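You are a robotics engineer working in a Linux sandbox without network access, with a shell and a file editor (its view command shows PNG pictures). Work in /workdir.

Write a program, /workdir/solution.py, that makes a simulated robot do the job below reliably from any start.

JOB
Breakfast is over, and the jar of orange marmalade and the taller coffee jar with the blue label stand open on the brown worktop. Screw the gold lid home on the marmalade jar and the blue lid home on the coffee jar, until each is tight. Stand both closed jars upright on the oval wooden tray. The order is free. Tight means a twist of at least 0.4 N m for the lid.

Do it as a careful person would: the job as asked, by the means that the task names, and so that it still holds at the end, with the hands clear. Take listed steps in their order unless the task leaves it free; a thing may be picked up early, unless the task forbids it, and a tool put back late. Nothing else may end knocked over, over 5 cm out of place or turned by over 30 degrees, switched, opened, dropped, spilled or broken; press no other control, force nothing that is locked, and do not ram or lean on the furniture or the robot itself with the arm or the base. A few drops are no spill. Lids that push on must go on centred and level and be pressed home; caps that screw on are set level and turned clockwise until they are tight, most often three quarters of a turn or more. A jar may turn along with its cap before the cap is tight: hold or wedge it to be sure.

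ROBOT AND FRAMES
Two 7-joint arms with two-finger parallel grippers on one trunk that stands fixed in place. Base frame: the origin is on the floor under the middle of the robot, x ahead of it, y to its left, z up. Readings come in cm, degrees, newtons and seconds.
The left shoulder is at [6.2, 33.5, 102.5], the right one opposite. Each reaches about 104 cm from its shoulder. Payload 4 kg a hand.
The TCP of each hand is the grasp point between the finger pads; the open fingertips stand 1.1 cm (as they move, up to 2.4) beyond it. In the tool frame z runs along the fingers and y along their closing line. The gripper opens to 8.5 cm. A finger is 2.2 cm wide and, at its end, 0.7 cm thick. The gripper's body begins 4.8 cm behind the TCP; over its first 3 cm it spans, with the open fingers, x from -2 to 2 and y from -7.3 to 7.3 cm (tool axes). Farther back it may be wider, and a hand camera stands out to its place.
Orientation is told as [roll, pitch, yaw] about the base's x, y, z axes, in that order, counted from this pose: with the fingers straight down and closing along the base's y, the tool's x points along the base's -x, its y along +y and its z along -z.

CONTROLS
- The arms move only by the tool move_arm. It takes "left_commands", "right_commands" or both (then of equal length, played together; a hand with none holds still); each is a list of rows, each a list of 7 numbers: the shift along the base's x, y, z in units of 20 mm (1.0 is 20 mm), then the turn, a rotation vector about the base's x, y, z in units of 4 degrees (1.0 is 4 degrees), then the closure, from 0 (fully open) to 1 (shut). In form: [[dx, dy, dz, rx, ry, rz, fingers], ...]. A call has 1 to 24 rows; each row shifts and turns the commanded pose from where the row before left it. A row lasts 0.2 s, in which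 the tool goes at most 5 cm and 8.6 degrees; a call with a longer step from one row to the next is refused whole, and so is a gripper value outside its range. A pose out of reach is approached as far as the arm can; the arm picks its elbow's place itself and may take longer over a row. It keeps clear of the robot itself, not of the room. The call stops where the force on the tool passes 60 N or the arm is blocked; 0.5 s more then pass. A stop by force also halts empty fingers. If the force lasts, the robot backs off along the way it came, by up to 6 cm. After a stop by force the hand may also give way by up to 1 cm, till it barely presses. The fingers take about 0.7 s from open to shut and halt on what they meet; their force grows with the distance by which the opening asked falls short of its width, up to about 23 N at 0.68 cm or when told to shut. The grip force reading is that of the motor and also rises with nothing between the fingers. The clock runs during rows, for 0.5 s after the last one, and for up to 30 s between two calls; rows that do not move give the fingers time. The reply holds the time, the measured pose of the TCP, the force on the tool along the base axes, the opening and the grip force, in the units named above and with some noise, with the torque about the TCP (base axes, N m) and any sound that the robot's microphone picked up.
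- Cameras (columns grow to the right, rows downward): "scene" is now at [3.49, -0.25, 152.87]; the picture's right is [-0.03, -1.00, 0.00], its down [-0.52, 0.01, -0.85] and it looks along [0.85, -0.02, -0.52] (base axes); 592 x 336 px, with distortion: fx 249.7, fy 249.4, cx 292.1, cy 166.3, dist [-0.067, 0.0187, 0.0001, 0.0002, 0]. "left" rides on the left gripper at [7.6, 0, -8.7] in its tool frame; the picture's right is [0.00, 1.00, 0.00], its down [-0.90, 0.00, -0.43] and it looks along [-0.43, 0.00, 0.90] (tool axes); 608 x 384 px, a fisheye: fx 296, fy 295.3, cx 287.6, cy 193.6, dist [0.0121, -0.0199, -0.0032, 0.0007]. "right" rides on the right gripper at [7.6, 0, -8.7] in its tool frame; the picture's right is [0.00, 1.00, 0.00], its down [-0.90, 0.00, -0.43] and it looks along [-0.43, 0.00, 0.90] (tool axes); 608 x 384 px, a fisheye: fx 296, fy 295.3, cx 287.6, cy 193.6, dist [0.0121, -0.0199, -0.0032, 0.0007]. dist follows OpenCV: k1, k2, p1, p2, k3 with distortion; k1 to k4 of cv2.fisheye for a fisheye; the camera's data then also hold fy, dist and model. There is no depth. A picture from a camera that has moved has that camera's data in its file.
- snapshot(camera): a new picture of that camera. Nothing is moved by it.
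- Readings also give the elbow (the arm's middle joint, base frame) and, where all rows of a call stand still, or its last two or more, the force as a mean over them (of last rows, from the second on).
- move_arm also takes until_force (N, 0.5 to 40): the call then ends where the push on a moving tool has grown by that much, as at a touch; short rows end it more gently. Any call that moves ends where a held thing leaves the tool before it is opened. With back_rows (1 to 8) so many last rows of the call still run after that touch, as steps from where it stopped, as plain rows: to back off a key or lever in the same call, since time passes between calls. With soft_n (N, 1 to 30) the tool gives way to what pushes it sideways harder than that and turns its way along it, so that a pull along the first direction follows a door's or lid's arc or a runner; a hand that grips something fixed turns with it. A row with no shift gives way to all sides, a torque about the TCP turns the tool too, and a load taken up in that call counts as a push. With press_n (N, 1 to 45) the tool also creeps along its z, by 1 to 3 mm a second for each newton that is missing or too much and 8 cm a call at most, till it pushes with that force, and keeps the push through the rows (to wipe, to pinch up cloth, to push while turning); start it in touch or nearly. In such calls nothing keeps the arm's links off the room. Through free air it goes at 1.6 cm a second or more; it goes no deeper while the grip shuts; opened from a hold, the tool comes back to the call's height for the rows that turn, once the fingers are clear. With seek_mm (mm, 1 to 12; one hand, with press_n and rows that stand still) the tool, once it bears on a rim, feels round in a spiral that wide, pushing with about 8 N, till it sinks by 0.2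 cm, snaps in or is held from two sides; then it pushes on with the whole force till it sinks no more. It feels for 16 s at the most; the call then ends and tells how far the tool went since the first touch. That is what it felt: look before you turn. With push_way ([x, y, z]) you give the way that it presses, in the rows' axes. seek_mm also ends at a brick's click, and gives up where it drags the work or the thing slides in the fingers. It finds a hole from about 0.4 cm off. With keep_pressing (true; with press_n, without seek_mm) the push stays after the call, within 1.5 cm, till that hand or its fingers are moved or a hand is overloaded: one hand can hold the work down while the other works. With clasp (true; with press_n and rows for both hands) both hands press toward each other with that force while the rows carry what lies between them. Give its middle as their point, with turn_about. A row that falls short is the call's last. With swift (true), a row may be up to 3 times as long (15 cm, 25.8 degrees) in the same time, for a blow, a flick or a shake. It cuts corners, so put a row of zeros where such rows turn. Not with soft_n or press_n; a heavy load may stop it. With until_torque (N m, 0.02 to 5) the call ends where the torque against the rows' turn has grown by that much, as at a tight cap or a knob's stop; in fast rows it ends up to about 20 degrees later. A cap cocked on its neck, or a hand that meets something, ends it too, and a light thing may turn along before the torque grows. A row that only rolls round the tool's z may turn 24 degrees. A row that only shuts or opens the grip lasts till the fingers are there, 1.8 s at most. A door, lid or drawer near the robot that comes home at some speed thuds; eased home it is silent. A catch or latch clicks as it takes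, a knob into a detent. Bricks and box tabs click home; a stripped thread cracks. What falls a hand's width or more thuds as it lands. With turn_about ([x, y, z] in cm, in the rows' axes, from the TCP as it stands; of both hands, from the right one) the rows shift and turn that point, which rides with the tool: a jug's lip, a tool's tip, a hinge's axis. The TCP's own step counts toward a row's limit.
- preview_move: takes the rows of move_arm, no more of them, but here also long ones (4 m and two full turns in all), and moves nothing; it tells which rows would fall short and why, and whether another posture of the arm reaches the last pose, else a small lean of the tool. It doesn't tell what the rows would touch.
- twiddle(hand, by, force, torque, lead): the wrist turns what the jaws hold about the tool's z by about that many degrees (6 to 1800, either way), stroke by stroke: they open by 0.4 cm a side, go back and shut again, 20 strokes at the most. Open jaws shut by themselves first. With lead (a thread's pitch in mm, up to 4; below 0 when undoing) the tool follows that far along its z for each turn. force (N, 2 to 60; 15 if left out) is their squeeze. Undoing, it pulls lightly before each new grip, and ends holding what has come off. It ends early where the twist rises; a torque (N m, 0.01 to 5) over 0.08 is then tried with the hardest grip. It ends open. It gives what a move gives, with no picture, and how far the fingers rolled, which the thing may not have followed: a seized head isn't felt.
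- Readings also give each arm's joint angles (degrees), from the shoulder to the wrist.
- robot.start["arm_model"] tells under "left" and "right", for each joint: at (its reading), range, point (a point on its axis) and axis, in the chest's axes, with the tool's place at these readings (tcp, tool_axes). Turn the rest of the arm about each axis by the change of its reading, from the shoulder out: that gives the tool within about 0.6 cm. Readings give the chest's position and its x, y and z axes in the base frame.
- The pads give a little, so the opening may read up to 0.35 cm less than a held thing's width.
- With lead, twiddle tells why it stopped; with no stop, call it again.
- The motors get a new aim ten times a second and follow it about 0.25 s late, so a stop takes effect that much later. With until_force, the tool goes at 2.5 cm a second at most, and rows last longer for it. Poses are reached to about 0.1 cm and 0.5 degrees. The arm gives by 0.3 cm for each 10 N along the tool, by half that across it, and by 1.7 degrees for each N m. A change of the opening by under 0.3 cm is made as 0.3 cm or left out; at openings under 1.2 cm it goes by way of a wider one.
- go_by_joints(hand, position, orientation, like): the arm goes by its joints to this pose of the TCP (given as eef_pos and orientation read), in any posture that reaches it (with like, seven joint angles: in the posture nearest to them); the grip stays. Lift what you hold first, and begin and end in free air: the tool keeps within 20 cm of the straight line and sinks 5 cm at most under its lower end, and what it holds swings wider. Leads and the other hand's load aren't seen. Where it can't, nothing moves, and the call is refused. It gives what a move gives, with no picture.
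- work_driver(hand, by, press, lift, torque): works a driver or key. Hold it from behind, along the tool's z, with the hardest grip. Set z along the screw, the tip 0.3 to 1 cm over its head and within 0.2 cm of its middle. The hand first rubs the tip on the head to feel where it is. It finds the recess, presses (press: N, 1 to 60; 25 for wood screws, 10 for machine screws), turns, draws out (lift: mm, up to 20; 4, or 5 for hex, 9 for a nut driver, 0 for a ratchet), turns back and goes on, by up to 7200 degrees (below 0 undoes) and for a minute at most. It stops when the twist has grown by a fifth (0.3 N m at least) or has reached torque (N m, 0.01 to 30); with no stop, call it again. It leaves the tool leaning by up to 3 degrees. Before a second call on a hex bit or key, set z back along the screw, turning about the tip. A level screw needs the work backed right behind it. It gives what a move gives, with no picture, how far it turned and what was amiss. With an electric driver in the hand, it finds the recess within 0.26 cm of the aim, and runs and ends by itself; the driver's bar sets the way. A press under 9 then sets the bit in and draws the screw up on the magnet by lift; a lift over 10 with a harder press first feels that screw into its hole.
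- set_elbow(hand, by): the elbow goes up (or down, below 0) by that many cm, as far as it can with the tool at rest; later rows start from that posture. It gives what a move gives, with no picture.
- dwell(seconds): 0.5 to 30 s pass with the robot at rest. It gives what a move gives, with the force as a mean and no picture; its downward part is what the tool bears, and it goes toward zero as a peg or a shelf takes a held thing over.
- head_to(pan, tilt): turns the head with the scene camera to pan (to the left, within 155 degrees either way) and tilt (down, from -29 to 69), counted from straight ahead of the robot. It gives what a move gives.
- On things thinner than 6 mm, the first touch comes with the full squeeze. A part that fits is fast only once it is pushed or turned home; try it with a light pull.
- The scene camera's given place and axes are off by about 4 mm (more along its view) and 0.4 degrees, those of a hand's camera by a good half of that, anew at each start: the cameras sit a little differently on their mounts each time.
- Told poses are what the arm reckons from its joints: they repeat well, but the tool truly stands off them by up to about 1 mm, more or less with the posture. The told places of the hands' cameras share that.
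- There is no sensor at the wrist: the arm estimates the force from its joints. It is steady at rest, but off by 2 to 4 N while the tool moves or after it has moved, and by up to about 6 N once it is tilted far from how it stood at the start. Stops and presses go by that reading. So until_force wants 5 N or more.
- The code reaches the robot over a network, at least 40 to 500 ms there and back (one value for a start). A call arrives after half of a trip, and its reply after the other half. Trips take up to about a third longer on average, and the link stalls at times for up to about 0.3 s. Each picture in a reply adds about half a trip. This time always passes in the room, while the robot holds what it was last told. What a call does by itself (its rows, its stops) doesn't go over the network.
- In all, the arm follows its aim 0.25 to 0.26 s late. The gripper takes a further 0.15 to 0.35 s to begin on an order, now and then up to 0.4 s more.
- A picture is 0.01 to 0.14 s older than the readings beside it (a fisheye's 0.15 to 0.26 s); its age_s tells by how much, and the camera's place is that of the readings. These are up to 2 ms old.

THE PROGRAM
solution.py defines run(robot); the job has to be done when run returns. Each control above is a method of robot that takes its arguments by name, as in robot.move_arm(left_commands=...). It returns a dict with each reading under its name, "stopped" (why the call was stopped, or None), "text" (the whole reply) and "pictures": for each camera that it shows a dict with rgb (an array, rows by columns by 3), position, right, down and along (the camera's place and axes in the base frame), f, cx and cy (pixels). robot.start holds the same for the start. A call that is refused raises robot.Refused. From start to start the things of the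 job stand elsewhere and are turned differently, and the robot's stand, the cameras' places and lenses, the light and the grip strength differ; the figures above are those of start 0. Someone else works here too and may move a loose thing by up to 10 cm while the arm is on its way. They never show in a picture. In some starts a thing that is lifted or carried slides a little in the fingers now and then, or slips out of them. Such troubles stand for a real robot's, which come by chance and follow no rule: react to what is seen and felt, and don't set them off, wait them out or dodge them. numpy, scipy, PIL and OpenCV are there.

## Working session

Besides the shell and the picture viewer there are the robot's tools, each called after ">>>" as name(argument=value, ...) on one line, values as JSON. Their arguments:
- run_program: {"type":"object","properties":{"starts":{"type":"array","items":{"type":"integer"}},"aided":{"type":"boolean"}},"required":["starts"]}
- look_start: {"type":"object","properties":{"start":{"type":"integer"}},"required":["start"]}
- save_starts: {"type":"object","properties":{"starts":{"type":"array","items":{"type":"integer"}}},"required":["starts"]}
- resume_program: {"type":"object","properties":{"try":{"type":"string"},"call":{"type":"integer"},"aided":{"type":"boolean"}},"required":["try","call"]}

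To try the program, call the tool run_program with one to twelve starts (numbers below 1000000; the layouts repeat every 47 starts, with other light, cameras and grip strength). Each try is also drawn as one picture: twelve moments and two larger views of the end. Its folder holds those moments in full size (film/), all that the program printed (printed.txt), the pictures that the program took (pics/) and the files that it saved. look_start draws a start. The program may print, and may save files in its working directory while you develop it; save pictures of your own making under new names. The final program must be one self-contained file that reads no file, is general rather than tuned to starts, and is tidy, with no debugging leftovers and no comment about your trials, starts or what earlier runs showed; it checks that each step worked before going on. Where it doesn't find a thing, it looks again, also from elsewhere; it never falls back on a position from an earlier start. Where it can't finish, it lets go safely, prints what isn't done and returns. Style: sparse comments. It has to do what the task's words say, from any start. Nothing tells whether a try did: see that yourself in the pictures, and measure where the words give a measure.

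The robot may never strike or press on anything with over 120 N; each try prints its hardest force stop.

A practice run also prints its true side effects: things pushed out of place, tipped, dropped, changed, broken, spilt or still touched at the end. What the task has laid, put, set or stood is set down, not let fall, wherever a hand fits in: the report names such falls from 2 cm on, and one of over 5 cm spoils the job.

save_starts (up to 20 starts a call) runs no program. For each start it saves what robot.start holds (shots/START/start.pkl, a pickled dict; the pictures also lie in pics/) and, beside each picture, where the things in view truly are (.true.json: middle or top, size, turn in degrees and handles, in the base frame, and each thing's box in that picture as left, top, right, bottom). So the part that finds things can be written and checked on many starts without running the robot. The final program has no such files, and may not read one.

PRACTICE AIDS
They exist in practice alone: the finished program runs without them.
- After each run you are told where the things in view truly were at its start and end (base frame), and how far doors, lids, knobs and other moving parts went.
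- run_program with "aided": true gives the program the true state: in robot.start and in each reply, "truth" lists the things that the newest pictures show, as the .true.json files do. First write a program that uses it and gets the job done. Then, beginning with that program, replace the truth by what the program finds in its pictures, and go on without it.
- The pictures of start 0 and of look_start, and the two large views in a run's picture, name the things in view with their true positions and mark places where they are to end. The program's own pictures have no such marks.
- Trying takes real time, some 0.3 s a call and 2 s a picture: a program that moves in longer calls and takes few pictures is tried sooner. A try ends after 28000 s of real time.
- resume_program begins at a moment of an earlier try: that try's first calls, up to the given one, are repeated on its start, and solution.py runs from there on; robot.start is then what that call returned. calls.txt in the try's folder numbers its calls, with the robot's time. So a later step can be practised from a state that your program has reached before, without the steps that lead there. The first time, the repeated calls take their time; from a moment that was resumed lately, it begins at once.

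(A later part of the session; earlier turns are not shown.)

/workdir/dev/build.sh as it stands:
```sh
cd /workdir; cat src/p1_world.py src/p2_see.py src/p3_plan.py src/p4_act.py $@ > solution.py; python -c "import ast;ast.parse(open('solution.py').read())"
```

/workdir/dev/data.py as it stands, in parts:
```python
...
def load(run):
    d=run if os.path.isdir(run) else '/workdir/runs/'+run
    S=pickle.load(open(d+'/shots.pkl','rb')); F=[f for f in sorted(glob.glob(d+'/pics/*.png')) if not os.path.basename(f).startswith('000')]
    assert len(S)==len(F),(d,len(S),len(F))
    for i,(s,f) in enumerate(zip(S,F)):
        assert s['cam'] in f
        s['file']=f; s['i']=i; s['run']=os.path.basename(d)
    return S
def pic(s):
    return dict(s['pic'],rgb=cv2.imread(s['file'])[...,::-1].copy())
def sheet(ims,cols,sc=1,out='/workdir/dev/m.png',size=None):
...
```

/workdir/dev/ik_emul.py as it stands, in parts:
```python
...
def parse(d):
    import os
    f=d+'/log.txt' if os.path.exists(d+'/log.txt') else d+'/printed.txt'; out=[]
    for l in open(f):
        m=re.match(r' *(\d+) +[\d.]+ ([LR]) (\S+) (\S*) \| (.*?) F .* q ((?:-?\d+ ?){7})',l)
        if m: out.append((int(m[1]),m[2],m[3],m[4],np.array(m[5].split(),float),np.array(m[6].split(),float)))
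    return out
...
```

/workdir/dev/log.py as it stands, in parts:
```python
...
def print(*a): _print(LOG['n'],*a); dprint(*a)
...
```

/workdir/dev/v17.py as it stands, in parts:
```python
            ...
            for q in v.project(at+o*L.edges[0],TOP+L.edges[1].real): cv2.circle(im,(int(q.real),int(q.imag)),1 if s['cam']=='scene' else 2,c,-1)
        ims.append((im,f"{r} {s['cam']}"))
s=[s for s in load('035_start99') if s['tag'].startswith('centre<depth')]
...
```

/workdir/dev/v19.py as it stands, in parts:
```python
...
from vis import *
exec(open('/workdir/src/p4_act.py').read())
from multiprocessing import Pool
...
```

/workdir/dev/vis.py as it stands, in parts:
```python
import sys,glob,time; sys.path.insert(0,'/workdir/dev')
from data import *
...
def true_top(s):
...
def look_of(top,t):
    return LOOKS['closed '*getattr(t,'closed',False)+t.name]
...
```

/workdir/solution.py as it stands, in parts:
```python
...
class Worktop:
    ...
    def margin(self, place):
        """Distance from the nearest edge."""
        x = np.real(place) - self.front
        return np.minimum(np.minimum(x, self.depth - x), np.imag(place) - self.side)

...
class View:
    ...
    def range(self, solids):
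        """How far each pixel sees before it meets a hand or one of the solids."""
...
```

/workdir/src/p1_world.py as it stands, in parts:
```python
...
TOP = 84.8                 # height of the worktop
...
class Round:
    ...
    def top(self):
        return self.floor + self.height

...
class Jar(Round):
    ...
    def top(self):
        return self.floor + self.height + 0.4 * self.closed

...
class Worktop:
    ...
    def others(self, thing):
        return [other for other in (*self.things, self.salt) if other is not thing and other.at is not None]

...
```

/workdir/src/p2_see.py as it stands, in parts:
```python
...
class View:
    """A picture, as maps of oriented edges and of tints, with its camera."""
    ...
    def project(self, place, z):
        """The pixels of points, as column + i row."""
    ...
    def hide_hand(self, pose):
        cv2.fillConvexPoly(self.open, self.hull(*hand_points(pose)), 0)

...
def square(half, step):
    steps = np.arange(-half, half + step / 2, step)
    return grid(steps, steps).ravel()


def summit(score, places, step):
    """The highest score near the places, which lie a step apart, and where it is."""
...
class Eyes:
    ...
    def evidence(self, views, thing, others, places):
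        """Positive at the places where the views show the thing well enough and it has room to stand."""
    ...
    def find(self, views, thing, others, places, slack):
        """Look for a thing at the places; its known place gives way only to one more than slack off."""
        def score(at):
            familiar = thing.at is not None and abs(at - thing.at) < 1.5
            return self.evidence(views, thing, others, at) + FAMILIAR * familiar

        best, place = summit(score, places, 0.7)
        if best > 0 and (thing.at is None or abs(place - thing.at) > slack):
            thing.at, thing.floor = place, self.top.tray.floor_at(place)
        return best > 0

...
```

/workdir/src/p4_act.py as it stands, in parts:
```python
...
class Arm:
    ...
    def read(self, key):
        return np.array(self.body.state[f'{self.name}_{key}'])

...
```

```bash
cd /workdir && grep -B22 -A14 "^Setback" runs/036_start123/log.txt | cut -c1-170; echo ======; grep -B16 -A18 "^Setback" runs/036_start129/log.txt | cut -c1-150; python dev/scan.py 036 2>&1 | tail -30
```

```text
252  453.8 snap left watch<approach<carry
253  453.8 snap right watch<approach<carry
254  456.9 L move_ar arrive<move<approach | 55.34 1.12 93.59 -33.6 77.2 F -0.2 -1.3 1.3 Tz -0.19 0.09 w 8.48 0.2 q 33 46 2 137 2 -80 -2 E 31 17 132
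255  456.9 snap scene watch<approach<carry
256  456.9 snap left watch<approach<carry
257  456.9 snap right watch<approach<carry
    AIMEV coffee jar 0.29 0.11
    AIM coffee jar 64.28-5.32j err -0.12-0.42j shift 0.53
258  459.8 L move_ar arrive<move<approach | 59.38 -2.10 92.59 -33.1 77.2 F -0.5 0.1 2.4 Tz -0.17 -0.16 w 8.48 0.0 q 34 48 2 128 0 -73 -2 E 32 16 131
259  463.1 L move_ar arrive<move<approach | 64.29 -5.30 91.22 -33.6 76.9 F 0.1 0.2 0.1 Tz -0.18 -0.15 w 8.48 0.1 q 35 51 3 116 1 -64 -2 E 33 15 129
        * coffee jar [64.4, -4.9, 92.9] -> [64.3, -5.2, 93.0] tilt 0 yaw 10.0
        * blue lid [64.4, -4.9, 100.1] -> [64.3, -5.2, 100.2] tilt 0 yaw -148.0
260  464.9 L move_ar grip<seize<carry | 64.37 -5.17 91.23 -33.2 76.9 F 2.8 0.9 1.7 Tz -0.18 -0.04 w 7.29 28.9 q 35 51 3 116 0 -64 -2 E 33 15 129
        * coffee jar [64.3, -5.2, 93.0] -> [64.0, -5.4, 94.5] tilt 7 yaw 11.0
        * blue lid [64.3, -5.2, 100.2] -> [64.7, -5.8, 101.7] tilt 7 yaw -147.0
261  467.3 L move_ar arrive<move<carry | 64.16 -5.41 93.70 -33.6 76.9 F 1.0 -0.9 -4.9 Tz -0.19 -0.08 w 7.53 27.6 q 35 47 3 117 1 -61 -2 E 32 16 131
        * coffee jar [64.0, -5.4, 94.5] -> [67.1, -3.9, 93.1] tilt 4 yaw 14.0
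        * blue lid [64.7, -5.8, 101.7] -> [67.5, -4.1, 100.3] tilt 4 yaw -144.0
262  469.6 L move_ar arrive<move<carry | 67.89 -4.32 94.89 -31.5 77.4 F 0.5 1.2 3.7 Tz -0.18 -0.29 w 7.67 28.7 q 33 47 3 112 2 -56 -3 E 32 17 131
263  471.1 L move_ar lower<set_down<carry | 67.93 -4.33 94.89 -31.4 77.6 F 0.7 0.6 0.6 Tz -0.18 -0.33 w 7.67 28.7 q 33 47 3 112 2 -57 -3 E 32 17 131 stopped in row 4 (lef
264  472.5 L move_ar grip<set_down<carry | 67.84 -4.37 94.91 -31.5 76.9 F 0.4 -0.1 1.7 Tz -0.17 -0.26 w 8.53 0.0 q 33 47 3 112 1 -56 -3 E 32 17 131
265  474.2 L move_ar set_down<carry | 67.84 -4.36 94.91 -31.4 76.9 F 0.2 0.1 2.3 Tz -0.18 -0.25 w 8.53 0.0 q 33 47 3 112 1 -56 -3 E 32 17 131
Setback: the coffee jar has slipped.
        * coffee jar [67.0, -3.9, 93.1] -> [66.6, -3.5, 92.9] tilt 0 yaw 14.0
        * blue lid [67.4, -4.2, 100.3] -> [66.6, -3.5, 100.1] tilt 0 yaw -144.0
266  476.3 L move_ar arrive<move<withdraw | 58.76 1.22 97.41 -31.4 76.9 F -0.2 -0.7 0.6 Tz -0.12 -0.13 w 8.53 0.1 q 32 38 2 132 2 -67 -2 E 28 20 135
267  478.0 L move_ar arrive<move<withdraw | 58.62 1.25 107.50 -31.5 77.2 F -0.1 -0.4 1.2 Tz -0.14 -0.24 w 8.53 0.0 q 32 22 2 128 2 -47 -2 E 19 25 142
268  480.9 L move_ar arrive<move<rest | 65.02 22.81 109.96 -20.2 76.0 F -0.4 0.5 0.3 Tz -0.15 -0.28 w 8.53 0.1 q 6 17 8 127 32 -44 -21 E 18 32 143
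269  480.9 snap scene survey
270  480.9 snap left survey
271  480.9 snap right survey
272  483.5 L move_ar arrive<move<survey | 59.99 8.01 110.08 -28.7 73.8 F 0.5 0.4 0.5 Tz -0.15 -0.26 w 8.53 0.1 q 23 14 3 127 14 -36 -10 E 16 29 143
273  483.5 snap left survey
274  485.6 L move_ar arrive<move<survey | 64.97 23.06 109.94 -20.1 76.0 F 0.3 -1.0 0.2 Tz -0.06 -0.09 w 8.53 0.0 q 4 17 6 127 32 -44 -21 E 18 33 143
275  487.3 R move_ar arrive<move<survey | 67.01 -20.03 114.93 11.9 41.9 F -2.3 0.2 -1.2 Tz -0.16 -0.16 w 8.53 0.1 q 26 15 18 85 -10 39 8 E 16 -29 143
276  487.3 snap right survey
277  489.4 R move_ar arrive<move<survey | 56.96 -21.98 124.08 15.9 36.4 F -1.7 0.5 -1.7 Tz -0.18 -0.16 w 8.53 0.0 q 26 3 18 78 -6 62 8 E 9 -32 144
======
 25   47.9 L move_ar arrive<move<carry | 69.28 -24.84 93.17 -55.5 71.8 F 0.8 0.1 -4.0 Tz 0.07 -0.2 w 7.12 44.4 q 30 58 -10 78 36 -28 -18 E 37 15 125
        * marmalade jar [69.3, -24.9, 92.5] -> [66.7, -26.8, 92.4] tilt 0 yaw -20.0
 26   49.5 L move_ar arrive<move<carry | 66.63 -26.72 93.07 -53.6 72.0 F -0.1 0.0 -2.9 Tz 0.07 -0.06 w 7.12 44.4 q 37 56 -5 81 24 -30 -13 E 34 12 126
        * marmalade jar [66.7, -26.8, 92.4] -> [63.8, -27.4, 92.4] tilt 0 yaw -18.0
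 27   51.3 L move_ar arrive<move<carry | 63.73 -27.37 93.13 -52.2 71.9 F 0.2 0.2 -2.8 Tz 0.06 -0.24 w 7.12 44.2 q 42 55 -2 86 16 -33 -9 E 32 10 127
        * marmalade jar [63.8, -27.4, 92.4] -> [60.4, -27.4, 92.4] tilt 0 yaw -16.0
 28   53.0 L move_ar arrive<move<carry | 60.35 -27.39 93.06 -50.1 72.0 F 1.0 -0.7 -2.9 Tz 0.07 -0.14 w 7.12 44.6 q 49 52 3 92 7 -36 -7 E 28 8 128
        * marmalade jar [60.4, -27.4, 92.4] -> [58.9, -27.5, 92.4] tilt 0 yaw -15.0
 29   54.3 L move_ar arrive<move<carry | 58.81 -27.41 93.09 -48.9 72.2 F 0.6 0.0 -2.6 Tz 0.07 -0.07 w 7.12 44.3 q 52 52 5 94 2 -38 -5 E 27 8 128
 30   54.3 snap scene watch<carry<hold
 31   54.3 snap left watch<carry<hold
 32   54.3 snap right watch<carry<hold
        * marmalade jar [58.9, -27.5, 92.4] -> [58.9, -27.5, 90.0] tilt 0 yaw -15.0
 33   58.4 L move_ar lower<set_down<carry | 58.81 -27.45 90.59 -48.9 72.1 F -0.2 0.0 -1.0 Tz 0.06 -0.06 w 7.12 44.3 q 52 54 5 94 2 -40 -5 E 28 6 127 s
 34   59.6 L move_ar grip<set_down<carry | 58.81 -27.45 90.62 -48.8 72.1 F 0.1 0.2 0.6 Tz 0.06 -0.13 w 8.53 0.0 q 52 54 5 94 2 -40 -5 E 28 6 127
 35   61.2 L move_ar set_down<carry<hold | 58.81 -27.45 90.59 -48.8 72.1 F 0.2 0.2 0.7 Tz 0.06 -0.14 w 8.53 0.1 q 52 54 5 94 2 -40 -5 E 28 6 127
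Setback: the gold lid has moved.
 36   63.0 L move_ar arrive<move<withdraw | 51.85 -19.50 94.04 -48.8 72.1 F 0.5 -0.3 1.2 Tz 0.03 -0.33 w 8.53 0.0 q 52 44 4 116 1 -51 -4 E 24 11 133
 37   64.6 L move_ar arrive<move<withdraw | 51.96 -19.63 107.51 -48.9 72.2 F -0.3 0.3 1.3 Tz 0.03 -0.16 w 8.53 0.1 q 51 27 3 110 2 -29 -3 E 18 19 140
 38   67.8 L move_ar arrive<move<rest | 65.01 23.06 109.98 -20.1 76.0 F -2.0 -0.5 1.5 Tz 0.05 0.17 w 8.53 0.0 q 12 17 15 127 34 -46 -24 E 18 31 143
 39   67.8 snap scene survey
 40   67.8 snap left survey
 41   67.8 snap right survey
 42   70.0 L move_ar arrive<move<survey | 59.99 7.91 109.97 -29.0 73.9 F -1.6 1.5 2.5 Tz 0.05 -0.18 w 8.53 0.0 q 28 14 9 128 17 -37 -13 E 16 29 143
 43   70.0 snap left survey
 44   71.8 L move_ar arrive<move<survey | 65.09 22.97 110.05 -20.2 76.2 F -2.5 0.1 1.1 Tz 0.07 0.03 w 8.53 0.0 q 11 17 15 127 34 -46 -24 E 18 31 143
 45   73.6 R move_ar arrive<move<survey | 66.98 -20.00 114.94 12.1 42.2 F -1.2 -1.3 -0.9 Tz 0.15 -0.16 w 8.53 0.1 q 19 14 10 86 -5 38 4 E 16 -30 143
 46   73.6 snap right survey
 47   75.4 R move_ar arrive<move<survey | 57.01 -21.97 124.10 15.8 35.9 F -0.3 -0.1 1.3 Tz 0.06 -0.05 w 8.53 0.1 q 18 4 9 78 -5 63 7 E 9 -33 144
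  SURVEY True 5 53.666666666666664 -32.5
    SEEN tray 73.87+12.90j err -0.13-0.10j ev 2.00
    SEEN marmalade jar 58.81-27.45j err -0.09+0.05j ev 0.30
    SEEN coffee jar 84.36-23.80j err -0.24+0.10j ev 0.20
    SEEN gold lid 63.01-6.18j err 0.01-0.18j ev 0.60
    SEEN blue lid 61.96-18.84j err -0.04+0.16j ev 0.98
36_start116 [1, 1]
36_start117 [1, 5]
36_start118 [1, 1]
36_start119 [2, 1]
36_start121 [1, 1]
36_start122 [2, 1]
36_start123 [1, 1] Setback: the coffee jar has slipped.
36_start124 [2, 1]
36_start125 [1, 2]
36_start126 [1, 1]
36_start129 [1, 1] Setback: the gold lid has moved.
036_start99 [1, 2]
-shift AIM blue lid [(-0.57, 'tart116'), (-0.45, 'tart119'), (-0.41, 'tart126')]
-shift AIM coffee jar [(-0.55, 'tart116'), (-0.54, 'tart123'), (-0.53, 'tart123')]
-shift AIM gold lid [(-0.39, 'tart117'), (-0.35, 'tart124'), (-0.33, 'tart116')]
-shift AIM marmalade jar [(-0.5, 'tart116'), (-0.5, 'tart123'), (-0.46, 'start99')]
-shift PIN blue lid [(-0.5, 'tart124'), (-0.45, 'tart117'), (-0.37, 'tart126')]
-shift PIN coffee jar [(-0.65, 'tart121'), (-0.55, 'tart116'), (-0.46, 'tart124')]
-shift PIN gold lid [(-0.39, 'tart123'), (-0.33, 'tart116'), (-0.32, 'tart125')]
-shift PIN marmalade jar [(-0.31, 'start99'), (-0.29, 'tart123'), (-0.27, 'tart116')]
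aim blue lid [(0.52, 'tart119'), (0.54, 'start99'), (0.55, 'tart119')]
aim coffee jar [(0.07, 'start99'), (0.07, 'tart122'), (0.07, 'tart123')]
aim gold lid [(0.23, 'tart124'), (0.29, 'tart119'), (0.3, 'tart123')]
aim marmalade jar [(0.1, 'tart125'), (0.11, 'start99'), (0.12, 'tart118')]
survey blue lid [(0.75, 'tart119'), (0.75, 'tart129'), (0.77, 'tart124')]
survey coffee jar [(0.06, 'start99'), (0.09, 'tart117'), (0.09, 'tart117')]
survey gold lid [(0.56, 'tart116'), (0.59, 'tart116'), (0.6, 'tart129')]
survey marmalade jar [(0.03, 'tart117'), (0.05, 'tart117'), (0.05, 'tart117')]
survey salt shaker [(0.01, 'tart126'), (0.04, 'tart118'), (0.04, 'tart122')]
```

```bash
cd /workdir && grep "grip<seize" runs/036_start123/log.txt | cut -c1-140; python - <<'E'
import sys; sys.path.insert(0,'/workdir/dev')
from vis import *
exec(open('/workdir/src/p4_act.py').read())
import types
ims=[]
r,n='036_start129',30
g=[s for s in load(r) if n<=s["n"]<=n+2]; top=true_top(g[-1])
for t in top.things: t.at=g[0]['at'][t.name]
E=Eyes(None,top); V=[View(pic(s)) for s in g]; V[0].hide_hand(Arm(types.SimpleNamespace(state=g[0]['state']),'left').pose); t=top.jars[0].lid; was=t.at
e0=[round(float(E.evidence(v,t,top.others(t),was+square(.8,.2)).max()),2) for v in (V,V[:1],V[1:2],V[2:])]
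E.find(V,t,top.others(t),t.at+square(11.2,.7),2.5); new=t.at; t.at=was
e1=[round(float(E.evidence(v,t,top.others(t),np.array([new])).max()),2) for v in (V,V[:1],V[1:2],V[2:])]
print(r,np.round(was,1),e0,np.round(new,1),e1)
for s,v in zip(g,V):
    im=pic(s)['rgb'].copy(); L=look_of(top,t)
    for at,c in ((was,(0,255,0)),(new,(255,0,0))):
        o=np.exp(1j*np.angle(v.at-at))
        for q in v.project(at+o*L.edges[0],TOP+L.edges[1].real): cv2.circle(im,(int(q.real),int(q.imag)),1 if s['cam']=='scene' else 2,c,-1)
    ims.append((im,f"{r} {s['cam']}"))
sheet(ims,3,.8)
E
```

```text
 24   52.4 R move_ar grip<seize<carry | 95.49 -13.68 90.56 -3.8 72.0 F -3.1 1.7 -0.7 Tz -0.3 0.16 w 7.13 28.5 q 35 71 38 61 -44 -11 1 E 39 -
 54  100.0 L move_ar grip<seize<carry | 84.81 -7.14 90.52 -27.1 72.0 F 0.2 0.8 -0.1 Tz -0.11 -0.4 w 6.91 29.2 q 29 62 4 74 3 -28 -6 E 39 15 
 70  125.7 L move_ar grip<seize<hold | 64.02 -27.34 90.73 -46.7 88.9 F -1.3 -2.1 1.2 Tz -0.13 0.07 w 6.91 29.0 q 46 66 1 87 1 -62 -1 E 33 6 
 89  155.4 R move_ar grip<seize<close | 67.83 -5.89 87.13 24.0 0.0 F -0.4 -1.2 2.2 Tz -0.08 -0.07 w 6.13 28.9 q 29 60 18 40 -16 81 7 E 38 -1
124  232.4 L move_ar grip<seize<carry | 64.02 -27.47 90.59 -46.4 72.0 F 1.3 2.5 1.3 Tz -0.28 -0.32 w 6.91 29.2 q 48 57 3 86 2 -35 -4 E 30 7 
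160  288.5 R move_ar grip<seize<carry | 85.45 -28.57 91.25 2.9 77.3 F -2.7 3.1 -2.8 Tz -0.39 -0.18 w 7.45 28.6 q 15 57 18 97 2 -50 -16 E 40 
191  338.2 L move_ar grip<seize<carry | 82.41 -9.07 91.27 -29.1 77.0 F -1.5 2.3 1.7 Tz -0.12 0.0 w 7.29 28.8 q 30 62 3 79 2 -38 -3 E 38 15 1
206  360.7 L move_ar grip<seize<hold | 64.33 -4.88 90.78 -33.2 88.7 F -1.9 0.1 2.1 Tz -0.13 -0.04 w 7.37 28.4 q 34 61 1 116 0 -85 -1 E 37 13
225  388.6 R move_ar grip<seize<close | 66.85 -18.98 87.41 -31.2 -0.2 F 0.5 -0.8 -0.4 Tz 0.07 0.05 w 6.51 29.0 q 20 52 18 59 -15 72 -35 E 37
260  464.9 L move_ar grip<seize<carry | 64.37 -5.17 91.23 -33.2 76.9 F 2.8 0.9 1.7 Tz -0.18 -0.04 w 7.29 28.9 q 35 51 3 116 0 -64 -2 E 33 15
288  506.3 L move_ar grip<seize<carry | 66.52 -3.88 91.25 -31.4 76.8 F 1.4 2.7 1.1 Tz -0.2 -0.36 w 7.29 29.3 q 32 51 2 114 1 -62 -2 E 34 16 
036_start129 (63-6.2j) [-0.11, -0.3, -0.72, 0.0] (50.9-8.5j) [0.0, -0.72, -0.72, 0.0]
```

View /workdir/dev/m.png

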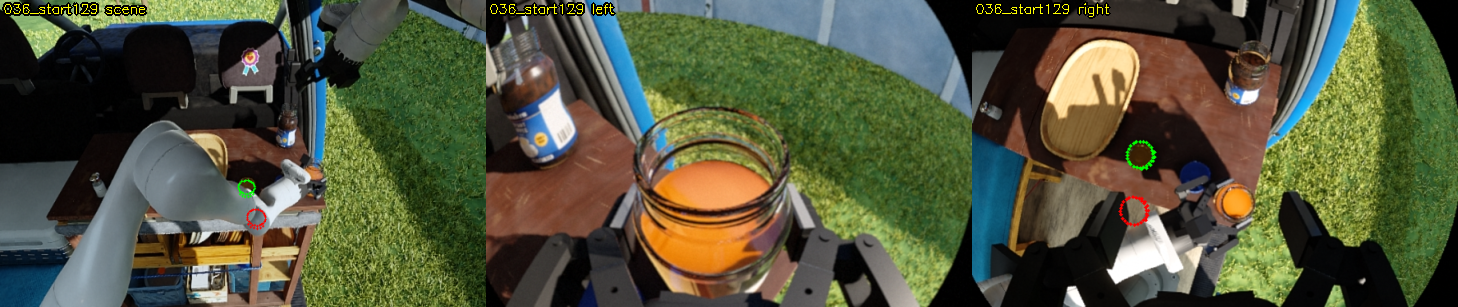

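```bash
cd /workdir && python - <<'E'
p='src/p2_see.py'; s=open(p).read()
old="        best, place = summit(score, places, 0.7)\n"
new="        best, place = summit(score, places[self.top.margin(places) > 0], 0.7)\n"
print(s.count(old), s.count(new))
open(p,'w').write(s.replace(old,new))
E
bash dev/build.sh; wc -l solution.py; grep -n "truth\|open(\|pickle\|dprint\|LOG\|print(\|start [0-9]\|TODO" solution.py; awk 'length>116' solution.py | wc -l
python - <<'E'
import ast,re
src=open('/workdir/solution.py').read(); T=ast.parse(src)
names=[n.name for n in ast.walk(T) if isinstance(n,(ast.FunctionDef,ast.ClassDef))]+[t.id for n in T.body if isinstance(n,ast.Assign) for x in n.targets for t in ast.walk(x) if isinstance(t,ast.Name)]
print('used once:',[n for n in names if len(re.findall(r'\b'+n+r'\b',src))<2])
E
grep -n "#" solution.py
```

```text
1 0
1176 solution.py
1163:                print(f'Setback: {trouble}.')
1170:            print(f'The {jar.lid.name} {lid}; the {jar.name} {place}.')
0
used once: []
17:TOP = 84.8                 # height of the worktop
18:SAFE = 107.5               # TCP height at which a hand passes over the jars
21:ARM = 72.8                 # shoulder to wrist, elbow slightly bent
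22:HAND = 30.95               # wrist to TCP
23:LIFT_REACH = 90.0          # farther out an arm can only slide a jar
24:CAMERA_OUT = 7.5           # hand camera's distance from the tool axis
25:CAMERA_UP = 8.7            # and behind the TCP
27:CARRY_LIFT = 2.6           # leaves a jar room to slide in the fingers without dragging
28:SLIDE_LIFT = 1.2           # takes most of the weight where the arm can't lift
114:        self.travel = travel       # how far it sinks from the jar's rim until tight
126:        self.ring = ring           # height of the circle that shows best from above
173:        self.cramped = False       # things may be carried over the lids
200:# ---------------------------------------------------------------- seeing
203:FAMILIAR = 0.07            # head start of the place where a thing is expected
204:# Range of hue and least saturation in the plane of log(red / green) and log(green / blue).
217:        light += 1.8 * (light - light.mean(-1, keepdims=True))      # colour counts more than shade
417:        needed = look.enough * min(1, 1.3 - 0.06 * len(views))      # many views may each be fainter
489:# ---------------------------------------------------------------- planning
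780:# ---------------------------------------------------------------- acting
782:TUCK = 22.0                # turn of the upper arm that keeps the elbow in
783:LEG = 4                    # poses of a route between two checks of the load
811:        self.goal = None           # the pose last asked for
```

>>> run_program(starts=[130])

```text
start 130: the program ran to its end; ended at 379 s after 228 calls; force stops 0; side effects: none; picture: runs/037_start130/film.png
truly, at the start (base frame, cm): orange marmalade jar middle [82.8, -10.5, 89.9], turned -122.0 degrees; oval wooden tray middle [79.0, 13.0, 85.6], turned -90.0 degrees; coffee jar middle [82.3, -27.9, 92.9], turned 134.0 degrees
truly, at the end (base frame, cm): orange marmalade jar middle [85.1, 16.0, 90.5], turned -104.0 degrees; oval wooden tray middle [79.0, 13.0, 85.6], turned -90.0 degrees; coffee jar middle [73.0, 13.0, 93.5], turned 148.0 degrees; lid middle [73.0, 13.0, 100.7], turned -151.0 degrees; lid middle [85.1, 16.0, 95.3], turned 151.0 degrees; salt shaker middle [79.0, 33.9, 89.2], turned -90.0 degrees; sliding worktop middle [79.7, -1.1, 83.7], slid to 0.01 (shut 0.0, open 30.5)
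truly, parts that move: sliding worktop slides from 0 (shut) to 305 (open) mm: 0 at the start, 0 to 0.1 on the way, 0.1 at the end; narrow seat headrest slides from 0 (shut) to 60 (open) mm: -0 at the start, -0 to -0 on the way, -0 at the end; passenger headrest slides from 0 (shut) to 60 (open) mm: -0 at the start, -0 to -0 on the way, -0 at the end; plate drawer slides from 0 (shut) to 300 (open) mm: 0 at the start, 0 to 0 on the way, 0 at the end
The gold lid is tight; the marmalade jar stands on the tray.
The blue lid is tight; the coffee jar stands on the tray.
```

>>> run_program(starts=[37,38,39,40,41,42,43,44,45,46])

```text
start 37: the program ran to its end; ended at 440 s after 286 calls; force stops 0; side effects: none; picture: runs/038_start37/film.png
truly, at the start (base frame, cm): orange marmalade jar middle [97.1, -6.3, 89.9], turned -161.0 degrees; oval wooden tray middle [79.0, 13.0, 85.6], turned -90.0 degrees; coffee jar middle [91.5, -25.3, 92.9], turned 126.0 degrees
truly, at the end (base frame, cm): orange marmalade jar middle [85.3, 13.1, 90.5], turned -149.0 degrees; oval wooden tray middle [79.0, 13.0, 85.6], turned -90.0 degrees; coffee jar middle [73.4, 13.1, 93.5], turned 178.0 degrees; lid middle [73.4, 13.1, 100.7], turned -137.0 degrees; lid middle [85.3, 13.1, 95.3], turned 151.0 degrees; salt shaker middle [72.9, 46.0, 89.2], turned -90.0 degrees; sliding worktop middle [79.7, -1.1, 83.7], slid to 0.01 (shut 0.0, open 30.5)
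truly, parts that move: sliding worktop slides from 0 (shut) to 305 (open) mm: 0 at the start, 0 to 0.1 on the way, 0.1 at the end; passenger headrest slides from 0 (shut) to 60 (open) mm: -0 at the start, -0 to -0 on the way, -0 at the end; narrow seat headrest slides from 0 (shut) to 60 (open) mm: -0 at the start, -0 to -0 on the way, -0 at the end; plate drawer slides from 0 (shut) to 300 (open) mm: 0 at the start, 0 to 0 on the way, 0 at the end
The gold lid is tight; the marmalade jar stands on the tray.
The blue lid is tight; the coffee jar stands on the tray.

start 38: the program ran to its end; ended at 570 s after 273 calls; force stops 0; side effects: none; picture: runs/038_start38/film.png
truly, at the start (base frame, cm): orange marmalade jar middle [80.8, -10.7, 89.9], turned -85.0 degrees; oval wooden tray middle [79.0, 13.0, 85.6], turned -90.0 degrees; coffee jar middle [93.5, -28.2, 92.9], turned -178.0 degrees; lid middle [67.0, -19.0, 86.1], turned -90.0 degrees
truly, at the end (base frame, cm): orange marmalade jar middle [85.1, 13.3, 90.5], turned -60.0 degrees; oval wooden tray middle [79.0, 13.0, 85.6], turned -90.0 degrees; coffee jar middle [72.7, 12.8, 93.5], turned -152.0 degrees; lid middle [72.7, 12.8, 100.7], turned -137.0 degrees; lid middle [85.1, 13.3, 95.3], turned 146.0 degrees; salt shaker middle [70.9, 46.0, 89.2], turned -90.0 degrees; sliding worktop middle [79.7, -1.1, 83.7], slid to 0.01 (shut 0.0, open 30.5)
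truly, parts that move: sliding worktop slides from 0 (shut) to 305 (open) mm: 0 at the start, 0 to 0.1 on the way, 0.1 at the end; passenger headrest slides from 0 (shut) to 60 (open) mm: -0 at the start, -0 to -0 on the way, -0 at the end; plate drawer slides from 0 (shut) to 300 (open) mm: 0 at the start, 0 to 0 on the way, 0 at the end; narrow seat headrest slides from 0 (shut) to 60 (open) mm: -0 at the start, -0 to -0 on the way, -0 at the end
Setback: the marmalade jar has slipped.
The gold lid is tight; the marmalade jar stands on the tray.
The blue lid is tight; the coffee jar stands on the tray.

start 39: the program ran to its end; ended at 592 s after 346 calls; force stops 0; side effects: none; picture: runs/038_start39/film.png
truly, at the start (base frame, cm): orange marmalade jar middle [96.1, -17.2, 89.9], turned 48.0 degrees; oval wooden tray middle [79.9, 18.0, 85.6], turned 96.0 degrees; coffee jar middle [97.2, -28.9, 92.9], turned 170.0 degrees
truly, at the end (base frame, cm): orange marmalade jar middle [74.0, 18.6, 90.5], turned 74.0 degrees; oval wooden tray middle [79.9, 18.0, 85.6], turned 96.0 degrees; coffee jar middle [85.6, 20.2, 93.5], turned -166.0 degrees; lid middle [74.0, 18.6, 95.3], turned 151.0 degrees; lid middle [85.6, 20.2, 100.7], turned -171.0 degrees; sliding worktop middle [84.7, -1.1, 83.7], slid to 0.0 (shut 0.0, open 30.5)
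truly, parts that move: sliding worktop slides from 0 (shut) to 305 (open) mm: 0 at the start, 0 to 0 on the way, 0 at the end; plate drawer slides from 0 (shut) to 300 (open) mm: 0 at the start, 0 to 0 on the way, 0 at the end; passenger headrest slides from 0 (shut) to 60 (open) mm: -0 at the start, -0 to -0 on the way, -0 at the end; narrow seat headrest slides from 0 (shut) to 60 (open) mm: -0 at the start, -0 to -0 on the way, -0 at the end
The gold lid is tight; the marmalade jar stands on the tray.
The blue lid is tight; the coffee jar stands on the tray.

start 40: the program ran to its end; ended at 443 s after 242 calls; force stops 0; side effects: none; picture: runs/038_start40/film.png
truly, at the start (base frame, cm): orange marmalade jar middle [83.5, -4.7, 89.9], turned -80.0 degrees; oval wooden tray middle [80.3, 14.5, 85.6], turned 85.0 degrees; coffee jar middle [71.7, -18.3, 92.9], turned 70.0 degrees; lid middle [62.0, -19.0, 86.1], turned -90.0 degrees; lid middle [63.0, -6.0, 85.5], turned -90.0 degrees
truly, at the end (base frame, cm): orange marmalade jar middle [87.1, 14.8, 90.5], turned 0.0 degrees; oval wooden tray middle [80.3, 14.5, 85.6], turned 85.0 degrees; coffee jar middle [75.4, 14.7, 93.5], turned 114.0 degrees; lid middle [75.4, 14.7, 100.7], turned -118.0 degrees; lid middle [87.1, 14.8, 95.3], turned 73.0 degrees; sliding worktop middle [74.7, -1.1, 83.7], slid to 0.0 (shut 0.0, open 30.5); salt shaker middle [74.0, 52.6, 89.2], turned -90.0 degrees; narrow seat headrest middle [104.8, 28.3, 109.1], slid to -0.0 (shut 0.0, open 6.0)
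truly, parts that move: sliding worktop slides from 0 (shut) to 305 (open) mm: 0 at the start, 0 to 0.1 on the way, 0 at the end; narrow seat headrest slides from 0 (shut) to 60 (open) mm: -0 at the start, -0 to -0 on the way, -0 at the end; passenger headrest slides from 0 (shut) to 60 (open) mm: -0 at the start, -0 to -0 on the way, -0 at the end; plate drawer slides from 0 (shut) to 300 (open) mm: 0 at the start, 0 to 0 on the way, 0 at the end
The gold lid is tight; the marmalade jar stands on the tray.
The blue lid is tight; the coffee jar stands on the tray.

start 41: the program ran to its end; ended at 413 s after 268 calls; force stops 0; side effects: none; picture: runs/038_start41/film.png
truly, at the start (base frame, cm): orange marmalade jar middle [87.7, -22.6, 89.9], turned -52.0 degrees; oval wooden tray middle [74.4, 15.8, 85.6], turned 0.0 degrees; coffee jar middle [92.6, -9.1, 92.9], turned -99.0 degrees; lid middle [67.0, -19.0, 86.1], turned -90.0 degrees; lid middle [68.0, -6.0, 85.5], turned -90.0 degrees
truly, at the end (base frame, cm): orange marmalade jar middle [74.6, 21.9, 90.5], turned -23.0 degrees; oval wooden tray middle [74.4, 15.8, 85.6], turned 0.0 degrees; coffee jar middle [73.1, 8.5, 93.5], turned -88.0 degrees; lid middle [74.6, 21.9, 95.3], turned 131.0 degrees; lid middle [73.1, 8.5, 100.7], turned -104.0 degrees; salt shaker middle [67.1, 46.0, 89.2], turned -90.0 degrees; sliding worktop middle [79.7, -1.1, 83.7], slid to 0.0 (shut 0.0, open 30.5)
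truly, parts that move: sliding worktop slides from 0 (shut) to 305 (open) mm: 0 at the start, 0 to 0 on the way, 0 at the end; passenger headrest slides from 0 (shut) to 60 (open) mm: -0 at the start, -0 to -0 on the way, -0 at the end; plate drawer slides from 0 (shut) to 300 (open) mm: 0 at the start, 0 to 0 on the way, 0 at the end; narrow seat headrest slides from 0 (shut) to 60 (open) mm: -0 at the start, -0 to -0 on the way, -0 at the end; cutlery drawer slides from 0 (shut) to 300 (open) mm: 0 at the start, 0 to 0 on the way, 0 at the end
The gold lid is tight; the marmalade jar stands on the tray.
The blue lid is tight; the coffee jar stands on the tray.

start 42: the program ran to its end; ended at 437 s after 279 calls; force stops 0; side effects: none; picture: runs/038_start42/film.png
truly, at the start (base frame, cm): orange marmalade jar middle [84.0, -7.0, 89.9], turned -137.0 degrees; oval wooden tray middle [81.0, 16.2, 85.6], turned 96.0 degrees; coffee jar middle [82.8, -20.6, 92.9], turned 81.0 degrees; lid middle [68.0, -6.0, 85.5], turned -90.0 degrees
truly, at the end (base frame, cm): orange marmalade jar middle [86.9, 16.4, 90.5], turned -130.0 degrees; oval wooden tray middle [81.0, 16.2, 85.6], turned 96.0 degrees; coffee jar middle [75.1, 16.2, 93.5], turned 92.0 degrees; lid middle [75.1, 16.2, 100.7], turned -129.0 degrees; lid middle [86.9, 16.4, 95.3], turned 151.0 degrees; salt shaker middle [67.8, 46.0, 89.2], turned -90.0 degrees; sliding worktop middle [79.7, -1.1, 83.7], slid to 0.01 (shut 0.0, open 30.5)
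truly, parts that move: sliding worktop slides from 0 (shut) to 305 (open) mm: 0 at the start, 0 to 0.1 on the way, 0.1 at the end; passenger headrest slides from 0 (shut) to 60 (open) mm: -0 at the start, -0 to -0 on the way, -0 at the end; narrow seat headrest slides from 0 (shut) to 60 (open) mm: -0 at the start, -0 to -0 on the way, -0 at the end; plate drawer slides from 0 (shut) to 300 (open) mm: 0 at the start, 0 to 0 on the way, 0 at the end
The gold lid is tight; the marmalade jar stands on the tray.
The blue lid is tight; the coffee jar stands on the tray.

start 43: the program ran to its end; ended at 377 s after 220 calls; force stops 0; side effects: none; picture: runs/038_start43/film.png
truly, at the start (base frame, cm): orange marmalade jar middle [77.2, -4.4, 89.9], turned 117.0 degrees; oval wooden tray middle [81.2, 16.8, 85.6], turned 79.0 degrees; coffee jar middle [82.7, -21.4, 92.9], turned -119.0 degrees
truly, at the end (base frame, cm): orange marmalade jar middle [87.5, 15.5, 90.5], turned 121.0 degrees; oval wooden tray middle [81.2, 16.8, 85.6], turned 79.0 degrees; coffee jar middle [75.3, 18.5, 93.5], turned -97.0 degrees; lid middle [75.3, 18.5, 100.7], turned -118.0 degrees; lid middle [87.5, 15.5, 95.3], turned 156.0 degrees; salt shaker middle [66.1, 46.0, 89.2], turned -90.0 degrees; sliding worktop middle [74.7, -1.0, 83.7], slid to 0.0 (shut 0.0, open 30.5); narrow seat headrest middle [104.8, 28.3, 109.1], slid to -0.0 (shut 0.0, open 6.0)
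truly, parts that move: sliding worktop slides from 0 (shut) to 305 (open) mm: 0 at the start, 0 to 0.1 on the way, 0 at the end; narrow seat headrest slides from 0 (shut) to 60 (open) mm: -0 at the start, -0 to -0 on the way, -0 at the end; passenger headrest slides from 0 (shut) to 60 (open) mm: -0 at the start, -0 to -0 on the way, -0 at the end; plate drawer slides from 0 (shut) to 300 (open) mm: 0 at the start, 0 to 0 on the way, 0 at the end
The gold lid is tight; the marmalade jar stands on the tray.
The blue lid is tight; the coffee jar stands on the tray.

start 44: the program ran to its end; ended at 461 s after 248 calls; force stops 0; side effects: none; picture: runs/038_start44/film.png
truly, at the start (base frame, cm): orange marmalade jar middle [84.6, -12.5, 89.9], turned 122.0 degrees; oval wooden tray middle [74.0, 13.0, 85.6], turned -90.0 degrees; coffee jar middle [71.8, -28.1, 92.9], turned 85.0 degrees; lid middle [63.0, -6.0, 85.5], turned -90.0 degrees; lid middle [62.0, -19.0, 86.1], turned -90.0 degrees; sliding worktop middle [74.7, -1.1, 83.7], slid to 0.0 (shut 0.0, open 30.5)
truly, at the end (base frame, cm): orange marmalade jar middle [79.9, 12.9, 90.5], turned 164.0 degrees; oval wooden tray middle [74.0, 13.0, 85.6], turned -90.0 degrees; coffee jar middle [69.2, 10.1, 93.5], turned 115.0 degrees; lid middle [69.2, 10.1, 100.7], turned -131.0 degrees; lid middle [79.9, 12.9, 95.3], turned -139.0 degrees; salt shaker middle [64.0, 46.0, 89.2], turned -90.0 degrees; sliding worktop middle [74.7, -1.1, 83.7], slid to 0.0 (shut 0.0, open 30.5); narrow seat headrest middle [104.8, 28.3, 109.1], slid to -0.0 (shut 0.0, open 6.0)
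truly, parts that move: sliding worktop slides from 0 (shut) to 305 (open) mm: 0 at the start, 0 to 0.1 on the way, 0 at the end; narrow seat headrest slides from 0 (shut) to 60 (open) mm: -0 at the start, -0 to -0 on the way, -0 at the end; passenger headrest slides from 0 (shut) to 60 (open) mm: -0 at the start, -0 to -0 on the way, -0 at the end; plate drawer slides from 0 (shut) to 300 (open) mm: 0 at the start, 0 to 0 on the way, 0 at the end
The gold lid is tight; the marmalade jar stands on the tray.
The blue lid is tight; the coffee jar stands on the tray.

start 45: the program ran to its end; ended at 428 s after 275 calls; force stops 0; side effects: none; picture: runs/038_start45/film.png
truly, at the start (base frame, cm): orange marmalade jar middle [93.0, -23.7, 89.9], turned -9.0 degrees; oval wooden tray middle [73.7, 9.4, 85.6], turned -81.0 degrees; coffee jar middle [81.9, -23.7, 92.9], turned 128.0 degrees; lid middle [68.0, -11.0, 85.5], turned -90.0 degrees
truly, at the end (base frame, cm): orange marmalade jar middle [67.9, 8.1, 90.5], turned 13.0 degrees; oval wooden tray middle [73.7, 9.4, 85.6], turned -81.0 degrees; coffee jar middle [80.1, 11.1, 93.5], turned 179.0 degrees; lid middle [67.9, 8.1, 95.3], turned 123.0 degrees; lid middle [80.1, 11.1, 100.7], turned 111.0 degrees; salt shaker middle [79.0, 31.8, 89.2], turned -90.0 degrees; sliding worktop middle [79.7, -6.1, 83.7], slid to 0.0 (shut 0.0, open 30.5); narrow seat headrest middle [109.8, 23.3, 109.1], slid to -0.0 (shut 0.0, open 6.0)
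truly, parts that move: sliding worktop slides from 0 (shut) to 305 (open) mm: 0 at the start, 0 to 0 on the way, 0 at the end; narrow seat headrest slides from 0 (shut) to 60 (open) mm: -0 at the start, -0 to -0 on the way, -0 at the end; passenger headrest slides from 0 (shut) to 60 (open) mm: -0 at the start, -0 to -0 on the way, -0 at the end; plate drawer slides from 0 (shut) to 300 (open) mm: 0 at the start, 0 to 0 on the way, 0 at the end
The gold lid is tight; the marmalade jar stands on the tray.
The blue lid is tight; the coffee jar stands on the tray.

start 46: the program ran to its end; ended at 552 s after 276 calls; force stops 0; side effects: none; picture: runs/038_start46/film.png
truly, at the start (base frame, cm): orange marmalade jar middle [79.6, -16.2, 89.9], turned 145.0 degrees; oval wooden tray middle [74.0, 11.0, 85.6], turned 179.0 degrees; coffee jar middle [85.9, -34.1, 92.9], turned -95.0 degrees; lid middle [63.0, -11.0, 85.5], turned -90.0 degrees
truly, at the end (base frame, cm): orange marmalade jar middle [74.0, 17.1, 90.5], turned -180.0 degrees; oval wooden tray middle [74.0, 11.0, 85.6], turned 179.0 degrees; coffee jar middle [72.4, 3.7, 93.5], turned -53.0 degrees; lid middle [74.0, 17.1, 95.3], turned 147.0 degrees; lid middle [72.4, 3.7, 100.7], turned -115.0 degrees; salt shaker middle [57.9, 41.0, 89.2], turned -90.0 degrees; narrow seat headrest middle [104.8, 23.3, 109.1], slid to -0.0 (shut 0.0, open 6.0); sliding worktop middle [74.7, -6.1, 83.7], slid to 0.0 (shut 0.0, open 30.5); rosette sticker middle [98.9, -14.4, 112.0], turned -90.0 degrees
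truly, parts that move: narrow seat headrest slides from 0 (shut) to 60 (open) mm: -0 at the start, -0 to -0 on the way, -0 at the end; sliding worktop slides from 0 (shut) to 305 (open) mm: 0 at the start, 0 to 0 on the way, 0 at the end; passenger headrest slides from 0 (shut) to 60 (open) mm: -0 at the start, -0 to -0 on the way, -0 at the end; plate drawer slides from 0 (shut) to 300 (open) mm: 0 at the start, 0 to 0 on the way, 0 at the end; cutlery drawer slides from 0 (shut) to 300 (open) mm: 0 at the start, 0 to 0 on the way, 0 at the end
The gold lid is tight; the marmalade jar stands on the tray.
The blue lid is tight; the coffee jar stands on the tray.
```

```bash
cd /workdir && ls runs/038_start38 runs/038_start38/film && python - <<'E'
import sys,glob; sys.path.insert(0,'/workdir/dev')
from data import *
ims=[]
for n in range(37,47):
    f=sorted(glob.glob(f'/workdir/runs/038_start{n}/pics/*left.png'))[-1]
    ims.append((cv2.imread(f)[...,::-1],f'{n} end'))
sheet(ims,4,.62)
E
head -c 1500 runs/038_start38/calls.txt; cmp solution.py runs/038_start38/solution.py && echo same
```

```text
runs/038_start38:
calls.txt
film
film.png
pics
printed.txt
solution.py

runs/038_start38/film:
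00_0s.png
01_39s.png
02_74s.png
03_125s.png
04_184s.png
05_241s.png
06_298s.png
07_364s.png
08_422s.png
09_490s.png
10_526s.png
11_570s.png
1 8.9 s go_by_joints
2 18.2 s go_by_joints
3 19.9 s head_to
4 20.3 s snapshot
5 21.0 s snapshot
6 21.7 s snapshot
7 23.9 s move_arm
8 24.4 s snapshot
9 26.7 s move_arm
10 28.6 s move_arm
11 29.1 s snapshot
12 31.3 s move_arm
13 38.6 s move_arm
14 39.1 s snapshot
15 39.8 s snapshot
16 40.6 s snapshot
17 43.4 s move_arm
18 43.9 s snapshot
19 44.6 s snapshot
20 45.5 s snapshot
21 48.0 s move_arm
22 51.5 s move_arm
23 53.9 s move_arm
24 56.0 s move_arm
25 58.0 s move_arm
26 60.0 s move_arm
27 62.2 s move_arm
28 64.3 s move_arm
29 66.3 s move_arm
30 68.1 s move_arm
31 68.5 s snapshot
32 69.3 s snapshot
33 70.0 s snapshot
34 74.1 s move_arm
35 75.7 s move_arm
36 77.7 s move_arm
37 80.1 s move_arm
38 82.3 s move_arm
39 85.4 s move_arm
40 86.1 s snapshot
41 91.7 s move_arm
42 92.1 s snapshot
43 95.1 s move_arm
44 95.5 s snapshot
45 101.0 s move_arm
46 101.5 s snapshot
47 104.8 s move_arm
48 105.3 s snapshot
49 106.1 s snapshot
50 106.8 s snapshot
51 109.6 s move_arm
52 110.0 s snapshot
53 110.7 s snapshot
54 111.5 s snapshot
55 113.8 s move_arm
56 115.8 s move_arm
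57 118.0 s move_arm
58 118.4 s snapshot
59 124.9 s move_arm
60 127.4 s move_arm
61 128.0 s snapshot
62 130.5 s move_arm
63 132.9 s move_arm
64 134.3 s move_arm
65 142.6 s move_arm
66 157.5 s twiddle
67 159.2 s move_arm
68 161.4 s move_arm
69 162.9 s move_arm
70 164.5 s move_arm
71 166.2 s move_arm
72 167.8 s move_arm
73 169.3 s move_arm
74 173.1 s move_arm
75 174.7 s move_arm
76 176.8 s move_arm
77 179.0 s move_arm
78 183.4same
```

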